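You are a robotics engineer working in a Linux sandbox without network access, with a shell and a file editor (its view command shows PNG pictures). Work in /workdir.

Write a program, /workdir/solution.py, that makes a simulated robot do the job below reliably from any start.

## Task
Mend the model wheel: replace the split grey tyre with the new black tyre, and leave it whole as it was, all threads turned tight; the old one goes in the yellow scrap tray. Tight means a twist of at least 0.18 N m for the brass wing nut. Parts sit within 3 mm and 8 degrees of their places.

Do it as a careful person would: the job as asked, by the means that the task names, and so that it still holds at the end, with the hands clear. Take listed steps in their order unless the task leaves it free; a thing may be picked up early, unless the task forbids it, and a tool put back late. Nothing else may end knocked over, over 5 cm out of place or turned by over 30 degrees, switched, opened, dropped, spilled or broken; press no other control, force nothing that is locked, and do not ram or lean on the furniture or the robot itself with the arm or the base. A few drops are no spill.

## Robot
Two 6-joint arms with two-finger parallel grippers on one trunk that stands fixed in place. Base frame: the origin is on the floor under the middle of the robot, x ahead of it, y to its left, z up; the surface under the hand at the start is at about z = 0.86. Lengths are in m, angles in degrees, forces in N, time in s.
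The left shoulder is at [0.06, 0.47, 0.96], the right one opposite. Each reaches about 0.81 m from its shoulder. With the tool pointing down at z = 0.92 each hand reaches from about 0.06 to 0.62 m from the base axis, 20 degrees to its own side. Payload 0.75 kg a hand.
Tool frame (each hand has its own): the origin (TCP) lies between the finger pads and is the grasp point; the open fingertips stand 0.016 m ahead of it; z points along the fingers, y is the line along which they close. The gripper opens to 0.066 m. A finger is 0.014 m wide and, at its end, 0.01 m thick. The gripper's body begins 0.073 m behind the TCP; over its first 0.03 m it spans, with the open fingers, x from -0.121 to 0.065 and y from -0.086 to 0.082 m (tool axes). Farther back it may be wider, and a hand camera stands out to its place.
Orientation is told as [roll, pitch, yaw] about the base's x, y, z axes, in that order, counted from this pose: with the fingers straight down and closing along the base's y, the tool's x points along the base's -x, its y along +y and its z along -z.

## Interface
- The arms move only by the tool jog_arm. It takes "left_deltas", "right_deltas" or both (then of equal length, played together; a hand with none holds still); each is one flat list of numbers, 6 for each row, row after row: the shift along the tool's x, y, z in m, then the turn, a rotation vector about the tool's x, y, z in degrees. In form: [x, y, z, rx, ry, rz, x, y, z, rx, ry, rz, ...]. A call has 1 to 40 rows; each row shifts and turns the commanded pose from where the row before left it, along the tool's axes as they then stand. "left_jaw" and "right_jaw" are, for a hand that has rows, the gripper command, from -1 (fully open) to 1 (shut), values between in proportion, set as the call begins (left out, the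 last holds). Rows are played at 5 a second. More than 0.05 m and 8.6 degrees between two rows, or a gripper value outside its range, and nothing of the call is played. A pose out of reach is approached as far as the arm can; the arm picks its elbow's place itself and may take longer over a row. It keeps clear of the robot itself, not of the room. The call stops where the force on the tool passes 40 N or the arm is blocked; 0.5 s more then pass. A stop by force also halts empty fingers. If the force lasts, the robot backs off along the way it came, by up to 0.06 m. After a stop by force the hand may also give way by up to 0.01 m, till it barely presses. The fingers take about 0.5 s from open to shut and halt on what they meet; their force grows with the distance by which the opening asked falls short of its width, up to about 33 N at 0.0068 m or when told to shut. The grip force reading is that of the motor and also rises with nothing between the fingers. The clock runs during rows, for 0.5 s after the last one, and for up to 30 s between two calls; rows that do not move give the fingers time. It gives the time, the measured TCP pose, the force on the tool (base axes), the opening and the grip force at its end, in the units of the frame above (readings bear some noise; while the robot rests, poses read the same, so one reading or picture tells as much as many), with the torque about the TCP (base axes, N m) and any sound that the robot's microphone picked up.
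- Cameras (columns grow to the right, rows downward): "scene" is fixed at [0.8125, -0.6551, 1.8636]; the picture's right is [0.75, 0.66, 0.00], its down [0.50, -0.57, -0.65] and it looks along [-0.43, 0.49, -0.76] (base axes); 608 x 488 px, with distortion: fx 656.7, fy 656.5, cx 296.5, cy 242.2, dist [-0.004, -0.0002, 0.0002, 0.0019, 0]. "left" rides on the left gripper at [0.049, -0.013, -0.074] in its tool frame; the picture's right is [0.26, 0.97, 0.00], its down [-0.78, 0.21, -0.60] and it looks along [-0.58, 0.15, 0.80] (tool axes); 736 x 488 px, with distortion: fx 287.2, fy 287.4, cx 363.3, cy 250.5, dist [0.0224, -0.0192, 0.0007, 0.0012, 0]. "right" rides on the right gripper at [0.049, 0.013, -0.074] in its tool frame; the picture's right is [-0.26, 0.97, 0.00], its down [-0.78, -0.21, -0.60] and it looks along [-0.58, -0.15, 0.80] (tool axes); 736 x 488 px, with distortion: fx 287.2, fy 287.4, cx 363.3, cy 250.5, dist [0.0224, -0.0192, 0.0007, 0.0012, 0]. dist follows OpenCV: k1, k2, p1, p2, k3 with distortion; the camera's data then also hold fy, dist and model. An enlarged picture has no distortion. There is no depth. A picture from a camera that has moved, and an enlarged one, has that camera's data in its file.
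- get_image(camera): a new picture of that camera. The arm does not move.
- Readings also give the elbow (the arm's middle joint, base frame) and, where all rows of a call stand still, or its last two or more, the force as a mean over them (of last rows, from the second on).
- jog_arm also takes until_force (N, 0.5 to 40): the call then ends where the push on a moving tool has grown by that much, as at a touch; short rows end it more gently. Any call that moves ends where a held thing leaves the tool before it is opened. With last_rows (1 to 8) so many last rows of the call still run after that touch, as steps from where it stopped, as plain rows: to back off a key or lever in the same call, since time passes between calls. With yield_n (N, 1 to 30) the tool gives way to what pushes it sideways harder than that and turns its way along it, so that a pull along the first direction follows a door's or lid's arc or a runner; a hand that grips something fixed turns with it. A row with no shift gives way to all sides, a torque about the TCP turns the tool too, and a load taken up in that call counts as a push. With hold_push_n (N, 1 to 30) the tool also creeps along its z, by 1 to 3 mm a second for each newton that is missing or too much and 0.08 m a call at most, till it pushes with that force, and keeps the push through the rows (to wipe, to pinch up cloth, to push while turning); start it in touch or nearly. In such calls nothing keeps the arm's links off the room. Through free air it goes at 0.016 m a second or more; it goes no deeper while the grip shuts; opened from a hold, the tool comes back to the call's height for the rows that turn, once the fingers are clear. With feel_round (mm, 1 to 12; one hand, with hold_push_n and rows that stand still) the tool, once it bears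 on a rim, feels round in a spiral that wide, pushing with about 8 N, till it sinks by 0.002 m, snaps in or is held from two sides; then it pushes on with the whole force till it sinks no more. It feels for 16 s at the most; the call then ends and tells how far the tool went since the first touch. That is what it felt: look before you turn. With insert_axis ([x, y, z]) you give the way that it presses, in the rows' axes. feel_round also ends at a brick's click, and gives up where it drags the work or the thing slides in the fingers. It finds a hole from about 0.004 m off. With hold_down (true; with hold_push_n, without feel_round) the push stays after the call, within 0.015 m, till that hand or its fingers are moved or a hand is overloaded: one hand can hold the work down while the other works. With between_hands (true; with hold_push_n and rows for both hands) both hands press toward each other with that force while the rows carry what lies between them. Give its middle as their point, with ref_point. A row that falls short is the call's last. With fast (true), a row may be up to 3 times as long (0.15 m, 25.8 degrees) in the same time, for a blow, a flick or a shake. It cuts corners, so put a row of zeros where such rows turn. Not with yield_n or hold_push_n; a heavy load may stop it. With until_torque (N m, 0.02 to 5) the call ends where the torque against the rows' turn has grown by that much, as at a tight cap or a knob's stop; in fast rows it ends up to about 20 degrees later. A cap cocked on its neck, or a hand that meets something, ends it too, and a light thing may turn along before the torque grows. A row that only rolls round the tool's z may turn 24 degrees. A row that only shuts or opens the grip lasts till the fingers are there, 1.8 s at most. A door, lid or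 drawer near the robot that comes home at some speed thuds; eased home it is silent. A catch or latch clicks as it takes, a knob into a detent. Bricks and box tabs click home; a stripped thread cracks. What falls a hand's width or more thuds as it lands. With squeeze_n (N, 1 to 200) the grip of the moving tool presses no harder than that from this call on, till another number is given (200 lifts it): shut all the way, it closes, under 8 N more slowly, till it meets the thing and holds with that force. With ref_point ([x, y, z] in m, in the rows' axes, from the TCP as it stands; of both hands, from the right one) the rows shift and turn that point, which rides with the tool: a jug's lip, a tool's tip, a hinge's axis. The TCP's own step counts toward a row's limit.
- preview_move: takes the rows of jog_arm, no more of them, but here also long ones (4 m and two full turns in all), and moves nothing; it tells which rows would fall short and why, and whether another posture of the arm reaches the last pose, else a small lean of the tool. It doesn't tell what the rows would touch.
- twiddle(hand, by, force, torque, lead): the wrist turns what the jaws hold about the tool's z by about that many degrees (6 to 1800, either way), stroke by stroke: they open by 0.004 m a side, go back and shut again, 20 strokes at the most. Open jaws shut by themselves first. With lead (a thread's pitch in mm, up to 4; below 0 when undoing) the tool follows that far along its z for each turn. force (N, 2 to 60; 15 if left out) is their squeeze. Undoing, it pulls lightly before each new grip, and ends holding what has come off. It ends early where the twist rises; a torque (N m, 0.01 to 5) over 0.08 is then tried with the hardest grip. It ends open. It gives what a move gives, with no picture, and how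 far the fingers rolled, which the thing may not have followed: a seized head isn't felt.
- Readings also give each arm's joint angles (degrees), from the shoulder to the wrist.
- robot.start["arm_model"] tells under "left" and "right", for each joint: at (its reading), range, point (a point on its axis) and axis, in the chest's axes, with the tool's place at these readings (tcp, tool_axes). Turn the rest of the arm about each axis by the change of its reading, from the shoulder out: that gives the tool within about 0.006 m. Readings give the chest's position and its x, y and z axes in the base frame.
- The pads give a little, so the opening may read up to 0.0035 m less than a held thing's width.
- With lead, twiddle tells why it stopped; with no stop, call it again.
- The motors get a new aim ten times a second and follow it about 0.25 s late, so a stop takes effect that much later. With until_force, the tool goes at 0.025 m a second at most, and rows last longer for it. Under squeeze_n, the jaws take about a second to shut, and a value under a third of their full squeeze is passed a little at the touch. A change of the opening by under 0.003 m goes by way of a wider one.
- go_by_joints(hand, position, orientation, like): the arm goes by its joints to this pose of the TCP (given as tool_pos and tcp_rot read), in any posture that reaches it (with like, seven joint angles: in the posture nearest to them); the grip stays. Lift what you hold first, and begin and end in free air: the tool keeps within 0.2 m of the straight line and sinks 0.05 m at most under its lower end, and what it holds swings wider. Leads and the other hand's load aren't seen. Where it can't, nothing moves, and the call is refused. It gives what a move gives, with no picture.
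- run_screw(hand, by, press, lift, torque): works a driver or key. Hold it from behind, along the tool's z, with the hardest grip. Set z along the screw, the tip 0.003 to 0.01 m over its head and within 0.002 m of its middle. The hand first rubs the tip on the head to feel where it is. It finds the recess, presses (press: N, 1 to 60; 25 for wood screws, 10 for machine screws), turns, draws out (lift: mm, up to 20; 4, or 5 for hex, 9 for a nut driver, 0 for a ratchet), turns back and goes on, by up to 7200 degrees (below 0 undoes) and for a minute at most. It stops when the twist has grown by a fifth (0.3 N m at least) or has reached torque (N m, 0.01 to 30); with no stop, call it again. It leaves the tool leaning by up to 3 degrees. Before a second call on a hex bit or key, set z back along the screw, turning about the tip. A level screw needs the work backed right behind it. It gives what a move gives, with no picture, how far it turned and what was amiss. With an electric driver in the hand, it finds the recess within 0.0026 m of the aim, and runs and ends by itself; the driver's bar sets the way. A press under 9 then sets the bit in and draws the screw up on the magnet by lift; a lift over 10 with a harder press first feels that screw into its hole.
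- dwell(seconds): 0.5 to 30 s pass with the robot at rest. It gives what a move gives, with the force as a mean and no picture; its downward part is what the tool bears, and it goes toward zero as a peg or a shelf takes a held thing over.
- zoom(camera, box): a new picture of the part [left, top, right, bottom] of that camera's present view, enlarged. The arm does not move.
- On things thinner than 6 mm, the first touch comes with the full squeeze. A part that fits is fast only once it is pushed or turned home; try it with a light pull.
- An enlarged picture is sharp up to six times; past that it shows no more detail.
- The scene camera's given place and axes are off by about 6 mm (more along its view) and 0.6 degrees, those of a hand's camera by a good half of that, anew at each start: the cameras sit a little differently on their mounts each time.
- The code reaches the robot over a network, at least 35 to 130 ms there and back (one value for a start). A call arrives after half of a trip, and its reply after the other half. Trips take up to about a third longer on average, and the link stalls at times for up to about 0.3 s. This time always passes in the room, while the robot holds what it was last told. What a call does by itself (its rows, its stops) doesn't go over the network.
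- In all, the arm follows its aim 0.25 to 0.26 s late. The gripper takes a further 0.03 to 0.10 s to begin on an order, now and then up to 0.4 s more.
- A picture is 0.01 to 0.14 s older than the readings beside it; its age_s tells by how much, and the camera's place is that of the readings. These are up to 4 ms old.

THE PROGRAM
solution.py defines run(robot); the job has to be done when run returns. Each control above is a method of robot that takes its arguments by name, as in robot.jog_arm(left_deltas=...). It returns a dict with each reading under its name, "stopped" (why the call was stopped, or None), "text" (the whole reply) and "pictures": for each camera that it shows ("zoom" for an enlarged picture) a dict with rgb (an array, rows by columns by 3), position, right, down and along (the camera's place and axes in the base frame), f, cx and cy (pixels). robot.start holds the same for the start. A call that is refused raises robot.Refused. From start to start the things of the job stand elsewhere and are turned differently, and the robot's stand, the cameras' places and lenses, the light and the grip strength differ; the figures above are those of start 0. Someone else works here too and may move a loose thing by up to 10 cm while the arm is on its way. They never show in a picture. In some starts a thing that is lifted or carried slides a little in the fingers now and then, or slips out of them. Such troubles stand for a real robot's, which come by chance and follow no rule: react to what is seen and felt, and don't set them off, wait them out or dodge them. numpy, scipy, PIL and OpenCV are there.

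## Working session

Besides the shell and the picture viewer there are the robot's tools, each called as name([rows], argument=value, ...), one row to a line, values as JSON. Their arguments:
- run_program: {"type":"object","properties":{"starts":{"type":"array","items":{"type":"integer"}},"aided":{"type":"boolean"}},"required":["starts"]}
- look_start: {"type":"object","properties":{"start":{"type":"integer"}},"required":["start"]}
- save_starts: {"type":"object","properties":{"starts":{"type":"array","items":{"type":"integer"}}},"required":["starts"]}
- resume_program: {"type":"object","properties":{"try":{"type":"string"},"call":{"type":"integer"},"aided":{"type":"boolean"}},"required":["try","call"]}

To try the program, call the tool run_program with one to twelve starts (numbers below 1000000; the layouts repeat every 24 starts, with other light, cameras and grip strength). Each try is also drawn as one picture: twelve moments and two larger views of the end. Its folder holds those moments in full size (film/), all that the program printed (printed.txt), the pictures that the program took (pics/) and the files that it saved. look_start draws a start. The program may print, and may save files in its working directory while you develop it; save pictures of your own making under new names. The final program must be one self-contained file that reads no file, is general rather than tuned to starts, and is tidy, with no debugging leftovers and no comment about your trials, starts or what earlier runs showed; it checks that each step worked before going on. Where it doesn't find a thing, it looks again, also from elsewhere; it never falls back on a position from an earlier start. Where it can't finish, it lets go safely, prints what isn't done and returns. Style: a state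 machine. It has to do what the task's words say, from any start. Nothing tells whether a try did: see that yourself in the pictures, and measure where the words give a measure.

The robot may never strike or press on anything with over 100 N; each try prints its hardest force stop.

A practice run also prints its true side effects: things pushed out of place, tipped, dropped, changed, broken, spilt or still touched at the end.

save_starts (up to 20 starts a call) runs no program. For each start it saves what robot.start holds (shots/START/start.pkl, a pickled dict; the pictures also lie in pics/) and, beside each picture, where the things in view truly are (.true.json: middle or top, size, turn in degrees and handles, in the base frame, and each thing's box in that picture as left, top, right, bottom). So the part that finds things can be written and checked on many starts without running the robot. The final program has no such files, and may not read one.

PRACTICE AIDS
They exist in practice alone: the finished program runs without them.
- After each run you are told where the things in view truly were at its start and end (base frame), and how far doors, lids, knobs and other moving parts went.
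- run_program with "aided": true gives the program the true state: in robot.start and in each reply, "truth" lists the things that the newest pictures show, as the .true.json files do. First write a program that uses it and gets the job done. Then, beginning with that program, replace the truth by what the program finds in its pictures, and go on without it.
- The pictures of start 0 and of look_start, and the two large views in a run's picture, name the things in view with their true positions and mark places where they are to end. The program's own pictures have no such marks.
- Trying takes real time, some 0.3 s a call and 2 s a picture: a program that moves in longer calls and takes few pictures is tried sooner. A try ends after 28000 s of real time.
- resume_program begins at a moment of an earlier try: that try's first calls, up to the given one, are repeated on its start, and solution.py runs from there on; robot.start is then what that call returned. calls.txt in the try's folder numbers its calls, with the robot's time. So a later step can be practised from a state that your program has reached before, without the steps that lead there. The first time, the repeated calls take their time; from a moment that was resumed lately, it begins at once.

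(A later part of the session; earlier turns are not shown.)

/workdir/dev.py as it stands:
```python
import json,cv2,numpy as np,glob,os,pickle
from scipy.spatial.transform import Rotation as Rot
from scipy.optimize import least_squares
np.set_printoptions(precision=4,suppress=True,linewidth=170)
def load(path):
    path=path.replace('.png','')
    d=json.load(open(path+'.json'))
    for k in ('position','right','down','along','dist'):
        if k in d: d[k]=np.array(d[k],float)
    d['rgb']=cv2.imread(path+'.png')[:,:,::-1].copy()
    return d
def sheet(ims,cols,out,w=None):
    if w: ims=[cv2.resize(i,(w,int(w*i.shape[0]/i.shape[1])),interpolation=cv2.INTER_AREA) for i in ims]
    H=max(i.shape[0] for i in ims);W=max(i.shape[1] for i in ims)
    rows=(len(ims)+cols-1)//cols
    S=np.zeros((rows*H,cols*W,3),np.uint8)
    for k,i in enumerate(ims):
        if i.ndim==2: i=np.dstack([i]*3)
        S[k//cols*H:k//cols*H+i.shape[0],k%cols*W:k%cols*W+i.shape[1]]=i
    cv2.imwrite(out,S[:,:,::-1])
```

```bash
cd /workdir && grep -n "move\b.*lean\|settle/move" runs/025_start18/log.txt | sed -n 1,12p | cut -c1-200; sed -n 30,60p runs/025_start18/log.txt | cut -c1-200; python3 - <<'E'
import json,glob
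d=json.load(open(glob.glob('/workdir/shots/4/pics/*scene*.true.json')[0]))
for t in (d if isinstance(d,list) else d['things']):
    if any(k in t['name'] for k in('tray','stand','rim','axle','tyre','nut','ring')): print(t)
E
```

```text
2:#1   find_wheel/park/move l p=[ 301.4  419.4 1099.3] lean=[0.5 0.3] roll=12 aim=[-1.5  0.3  0.7] gap=66.0 F=[ 3.5 -0.4  2.2] Tz=-0.03  
3:#2   find_wheel/park/move r p=[ 300.8 -419.4 1097.3] lean=[-0.2 -0.8] roll=-12 aim=[-0.2 -0.1  1.8] gap=65.9 F=[ 3.5 -0.2  2.6] Tz=-0.01  
6:#5   calibrate/travel/move l p=[  -0.2    1.2 1012.1] lean=[ 0.  -0.7] roll=0 aim=[ 0.2 -0.6 -0.3] gap=66.0 F=[-5.8  1.1 -1.8] Tz=0.01  
7:#6   calibrate/travel/move l p=[  -1.1   -0.7 1012.1] lean=[-0.  -0.1] roll=-0 aim=[ 0.4  0.7 -1.4] gap=66.0 F=[-2.9 -0.3 -0.1] Tz=0.02  
8:#7   find_wheel/calibrate/move l p=[  0.3  -1.5 979.7] lean=[-0.5 -0.1] roll=-0 aim=[-0.7  1.4 -5.1] gap=66.0 F=[0.  0.  1.5] Tz=0.01  
9:#8   find_wheel/calibrate/move l p=[  0.6   0.2 975.9] lean=[-0.2  0.1] roll=0 aim=[-1.   0.9 -5. ] gap=66.0 F=[ 0.1 -0.2  1.9] Tz=0.0  
12:#11   find_wheel/calibrate/move l p=[ -0.4   0.5 963.2] lean=[1.5 0. ] roll=90 aim=[-1.6  0.3  7.6] gap=66.0 F=[6.  0.7 1.4] Tz=-0.02  
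13:#12   find_wheel/calibrate/move l p=[ -1.2   0.5 971.5] lean=[0.7 0.2] roll=90 aim=[-0.5  0.9 12. ] gap=66.0 F=[ 3.7  0.1 -1.1] Tz=0.0  
16:#15   find_wheel/calibrate/move l p=[  1.3   2.5 986. ] lean=[-1.2 -0.1] roll=-90 aim=[-0.1 -1.9 -0. ] gap=66.0 F=[-5.   0.9 -1.2] Tz=0.01  
17:#16   find_wheel/calibrate/move l p=[ -0.8  -0.  978.2] lean=[-0.2 -0.2] roll=-90 aim=[ 0.4 -1.2 -2.2] gap=66.0 F=[-4.7  0.2 -0.2] Tz=-0.01  
20:#19   find_wheel/calibrate/move l p=[ -1.1  -1.8 975.3] lean=[0.  0.1] roll=-165 aim=[-0.5  1.1 -0.4] gap=66.0 F=[-5.9 -0.3 -1.3] Tz=0.04  
21:#20   find_wheel/calibrate/move l p=[  0.    0.  975.6] lean=[ 0.2 -0. ] roll=-165 aim=[-0.5  1.  -0.1] gap=66.0 F=[-5.7  0.5 -1.3] Tz=-0.03  
#22 == undo_nut call 22 t=31 real=39
#24   free_spot/ground/look l p=[  0.8   1.2 983.2] lean=[-0.2  0.3] roll=-167 aim=[-0.9  0.5 -0.4] gap=66.0 F=[-0.8 -0.2  0.4] Tz=0.05  
#25 spot [-0.052 -0.074  0.06 ] 0.0519 0.0640
#26   _run_code/undo_nut/open_to l p=[  0.7   1.1 983.2] lean=[-0.2  0.3] roll=-167 aim=[-0.9  0.7 -0.3] gap=40.1 F=[ 0.1 -0.3  0. ] Tz=-0.01  
#27   undo_nut/wind/roll l p=[  0.9   1.7 983.2] lean=[-0.1  0.2] roll=-43 aim=[-0.6  0.1 -0.4] gap=40.1 F=[-1.5 -0.4  0.5] Tz=-0.05  
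#28   wind/settle/move l p=[  2.3  -0.2 951.1] lean=[-0.4  0.1] roll=-42 aim=[-2.2 -1.4 -5.5] gap=40.1 F=[ 0.1 -0.5  2.6] Tz=0.0  
#29   wind/settle/nudge l p=[  1.5   0.1 947.6] lean=[-0.1  0. ] roll=-42 aim=[-2.7 -2.1 -5.6] gap=40.1 F=[-0.2 -0.4  1.4] Tz=-0.02  
#30   wind/settle/nudge l p=[ -0.4  -0.2 944.4] lean=[0.5 0.1] roll=-42 aim=[-2.2 -1.4 -3.5] gap=40.1 F=[-3.1 -0.   0.4] Tz=-0.01  
#31   undo_nut/wind/open_to l p=[  0.1   0.2 944. ] lean=[0.5 0.1] roll=-42 aim=[-2.3 -2.1 -3.1] gap=13.0 F=[-0.3  0.8  0.7] Tz=-0.01  
#32   undo_nut/wind/roll l p=[ -0.4  -0.5 944.3] lean=[ 0.5 -0.1] roll=100 aim=[-2.5 -1.1 -3.4] gap=12.3 F=[3.9 0.3 4.2] Tz=-0.04  
#33   _run_code/undo_nut/open_to l p=[ -0.8  -0.9 944. ] lean=[0.5 0.1] roll=101 aim=[-2.4 -0.6 -3.1] gap=40.3 F=[-1.1 -0.5  0.3] Tz=-0.07  
#34   nut_height/close_up/look l p=[ -0.9  -0.9 943.9] lean=[0.5 0.1] roll=101 aim=[-2.4 -0.6 -3. ] gap=40.3 F=[-1.6 -0.2  0.3] Tz=-0.03  
#35 SEE11 nut_height brass wing nut [  0.3   0.3 926.5] tilt 1.5 yaw 47 m=0.70 | true [  0.    0.  926.6] tilt 0 yaw 46.0
#36   undo_nut/wind/roll l p=[  0.4   1.3 943.3] lean=[ 0.7 -0.1] roll=-86 aim=[-1.7 -3.  -2.4] gap=39.7 F=[2.2 1.6 5.3] Tz=0.04  
#37   wind/settle/nudge l p=[  0.4   1.4 943.3] lean=[ 0.7 -0.1] roll=-86 aim=[-1.2 -4.  -0.1] gap=40.1 F=[-3.   0.8  0.7] Tz=0.0  
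#38   wind/settle/nudge l p=[ -1.   -0.7 943.3] lean=[ 0.5 -0.1] roll=-86 aim=[-1.3 -2.3  3.8] gap=40.1 F=[4.2 0.2 0. ] Tz=0.03  
#39   wind/settle/nudge l p=[ -2.1  -1.  943.4] lean=[ 0.7 -0.1] roll=-86 aim=[-0.7 -0.5  7.6] gap=40.1 F=[ 0.1 -1.3 -2.6] Tz=-0.01  
#40   wind/settle/nudge l p=[ -1.1  -1.5 945.8] lean=[0.1 0.1] roll=-86 aim=[-1.4  0.7  9.3] gap=40.1 F=[8.6 0.2 0.4] Tz=0.06  
#41   wind/settle/nudge l p=[ -0.1  -0.  946. ] lean=[0.1 0. ] roll=-87 aim=[-1.   0.2  9.1] gap=40.1 F=[ 7.5 -0.5 -0.6] Tz=-0.01  
#42   undo_nut/wind/open_to l p=[ -0.1   0.1 946.5] lean=[0.1 0. ] roll=-87 aim=[-0.9  0.2  8.6] gap=12.6 F=[ 2.7 -0.4 -0.4] Tz=-0.01  
#43   undo_nut/wind/roll l p=[ -0.1  -0.  947.2] lean=[0.1 0. ] roll=100 aim=[-1.   0.2  7.9] gap=12.6 F=[ 4.4  0.5 -0.5] Tz=-0.04  
#44   _run_code/undo_nut/open_to l p=[ -0.1  -0.  947.6] lean=[0. 0.] roll=100 aim=[-1.   0.2  7.5] gap=39.7 F=[ 0.8  0.7 -2. ] Tz=-0.02  
#45   nut_height/close_up/look l p=[ -0.1  -0.1 947.8] lean=[0. 0.] roll=100 aim=[-1.1  0.3  7.3] gap=39.7 F=[-0.6 -0.1 -1.8] Tz=-0.01  
#46 SEE12 nut_height brass wing nut [  0.6   0.1 926.8] tilt 1.5 yaw 63 m=0.66 | true [  0.    0.  926.6] tilt 0 yaw -119.0
#47   undo_nut/wind/roll l p=[  0.3   0.1 948.3] lean=[-0.  0.] roll=-71 aim=[-1.2 -0.1  6.8] gap=39.7 F=[-0.8  0.5 -0.8] Tz=0.02  
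#48   undo_nut/wind/open_to l p=[  0.1   0.2 948.4] lean=[-0.  0.] roll=-71 aim=[-1.  -0.   6.7] gap=12.9 F=[1.8 0.1 0.4] Tz=-0.02  
#49   undo_nut/wind/roll l p=[ -0.1  -0.1 948.7] lean=[-0.1  0.1] roll=100 aim=[-1.1  0.3  6.4] gap=12.9 F=[ 4.   0.7 -0.2] Tz=-0.02  
#50   _run_code/undo_nut/open_to l p=[ -0.3  -0.1 949.1] lean=[-0.1  0.1] roll=100 aim=[-0.9  0.5  6. ] gap=39.8 F=[ 1.6  0.3 -2.3] Tz=-0.02  
#51   nut_height/close_up/look l p=[ -0.3  -0.2 949.2] lean=[-0.2  0.1] roll=100 aim=[-1.   0.5  5.9] gap=39.8 F=[ 0.6 -0.9 -1.4] Tz=-0.02  
#52 SEE13 nut_height brass wing nut [  0.1   0.1 927.1] tilt 1.5 yaw 52 m=0.66 | true [  0.    0.  927.6] tilt 0 yaw 50.0
#53   undo_nut/wind/roll l p=[ -0.5  -0.  948.6] lean=[-0.2  0.2] roll=-82 aim=[-0.7  0.5  6.5] gap=39.8 F=[-0.5 -0.6 -1.6] Tz=-0.03  
{'name': 'new black tyre', 'centre': [0.332, -0.074, 0.872], 'size': [0.058, 0.058, 0.024], 'yaw': 77.0, 'tilt': 0, 'foot_top_z': [0.86, 0.884], 'box': [213, 321, 257, 351]}
{'name': 'red bead ring', 'centre': [0.4, -0.07, 0.922], 'size': [0.042, 0.042, 0.008], 'yaw': -90.0, 'tilt': 0, 'foot_top_z': [0.918, 0.926], 'box': [214, 335, 250, 363]}
{'name': 'brass wing nut', 'centre': [0.4, -0.07, 0.935], 'size': [0.034, 0.014, 0.017], 'yaw': -90.0, 'tilt': 0, 'foot_top_z': [0.926, 0.943], 'box': [217, 335, 245, 350]}
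{'name': 'split grey tyre', 'centre': [0.4, -0.07, 0.906], 'size': [0.058, 0.058, 0.024], 'yaw': -90.0, 'tilt': 0, 'foot_top_z': [0.894, 0.918], 'box': [207, 338, 257, 382]}
{'name': 'yellow scrap tray', 'top': [0.403, 0.079, 0.864], 'size': [0.11, 0.11], 'yaw': -65.0}
{'name': 'yellow scrap tray', 'centre': [0.403, 0.079, 0.872], 'size': [0.12, 0.12, 0.024], 'yaw': -65.0, 'tilt': 0, 'foot_top_z': [0.86, 0.884], 'box': [293, 334, 421, 435]}
```

```bash
cd /workdir && ls runs/025_start4/pics | wc -l; ls runs/025_start4/pics | sed -n 1,200p | grep png | tr '\n' ' '; python3 - <<'E'
from dev import *
ims=[cv2.imread(f'runs/025_start4/see{n:03d}.jpg')[:,:,::-1] for n in (32,33,24,41)]
ims+= [cv2.imread(p)[:,:,::-1] for p in sorted(glob.glob('runs/025_start4/pics/*.png'))[-6:-4]]
sheet(ims,3,'tmp/a.png',520)
E
```

```text
100
000_left.png 000_right.png 000_scene.png 004_zoom.png 005_zoom.png 012_zoom.png 017_zoom.png 022_zoom.png 027_zoom.png 028_zoom.png 030_zoom.png 043_zoom.png 051_zoom.png 059_zoom.png 070_zoom.png 079_zoom.png 092_zoom.png 105_zoom.png 114_zoom.png 121_zoom.png 128_zoom.png 137_zoom.png 144_zoom.png 151_zoom.png 166_zoom.png 177_zoom.png 182_zoom.png 184_zoom.png 188_zoom.png 198_zoom.png 219_zoom.png 232_zoom.png 233_zoom.png 239_zoom.png 259_zoom.png 287_zoom.png 305_zoom.png 306_zoom.png 307_zoom.png 308_zoom.png 309_zoom.png 311_zoom.png 318_zoom.png 331_zoom.png 339_zoom.png 374_zoom.png 375_zoom.png 377_zoom.png 385_zoom.png 400_zoom.png 
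```

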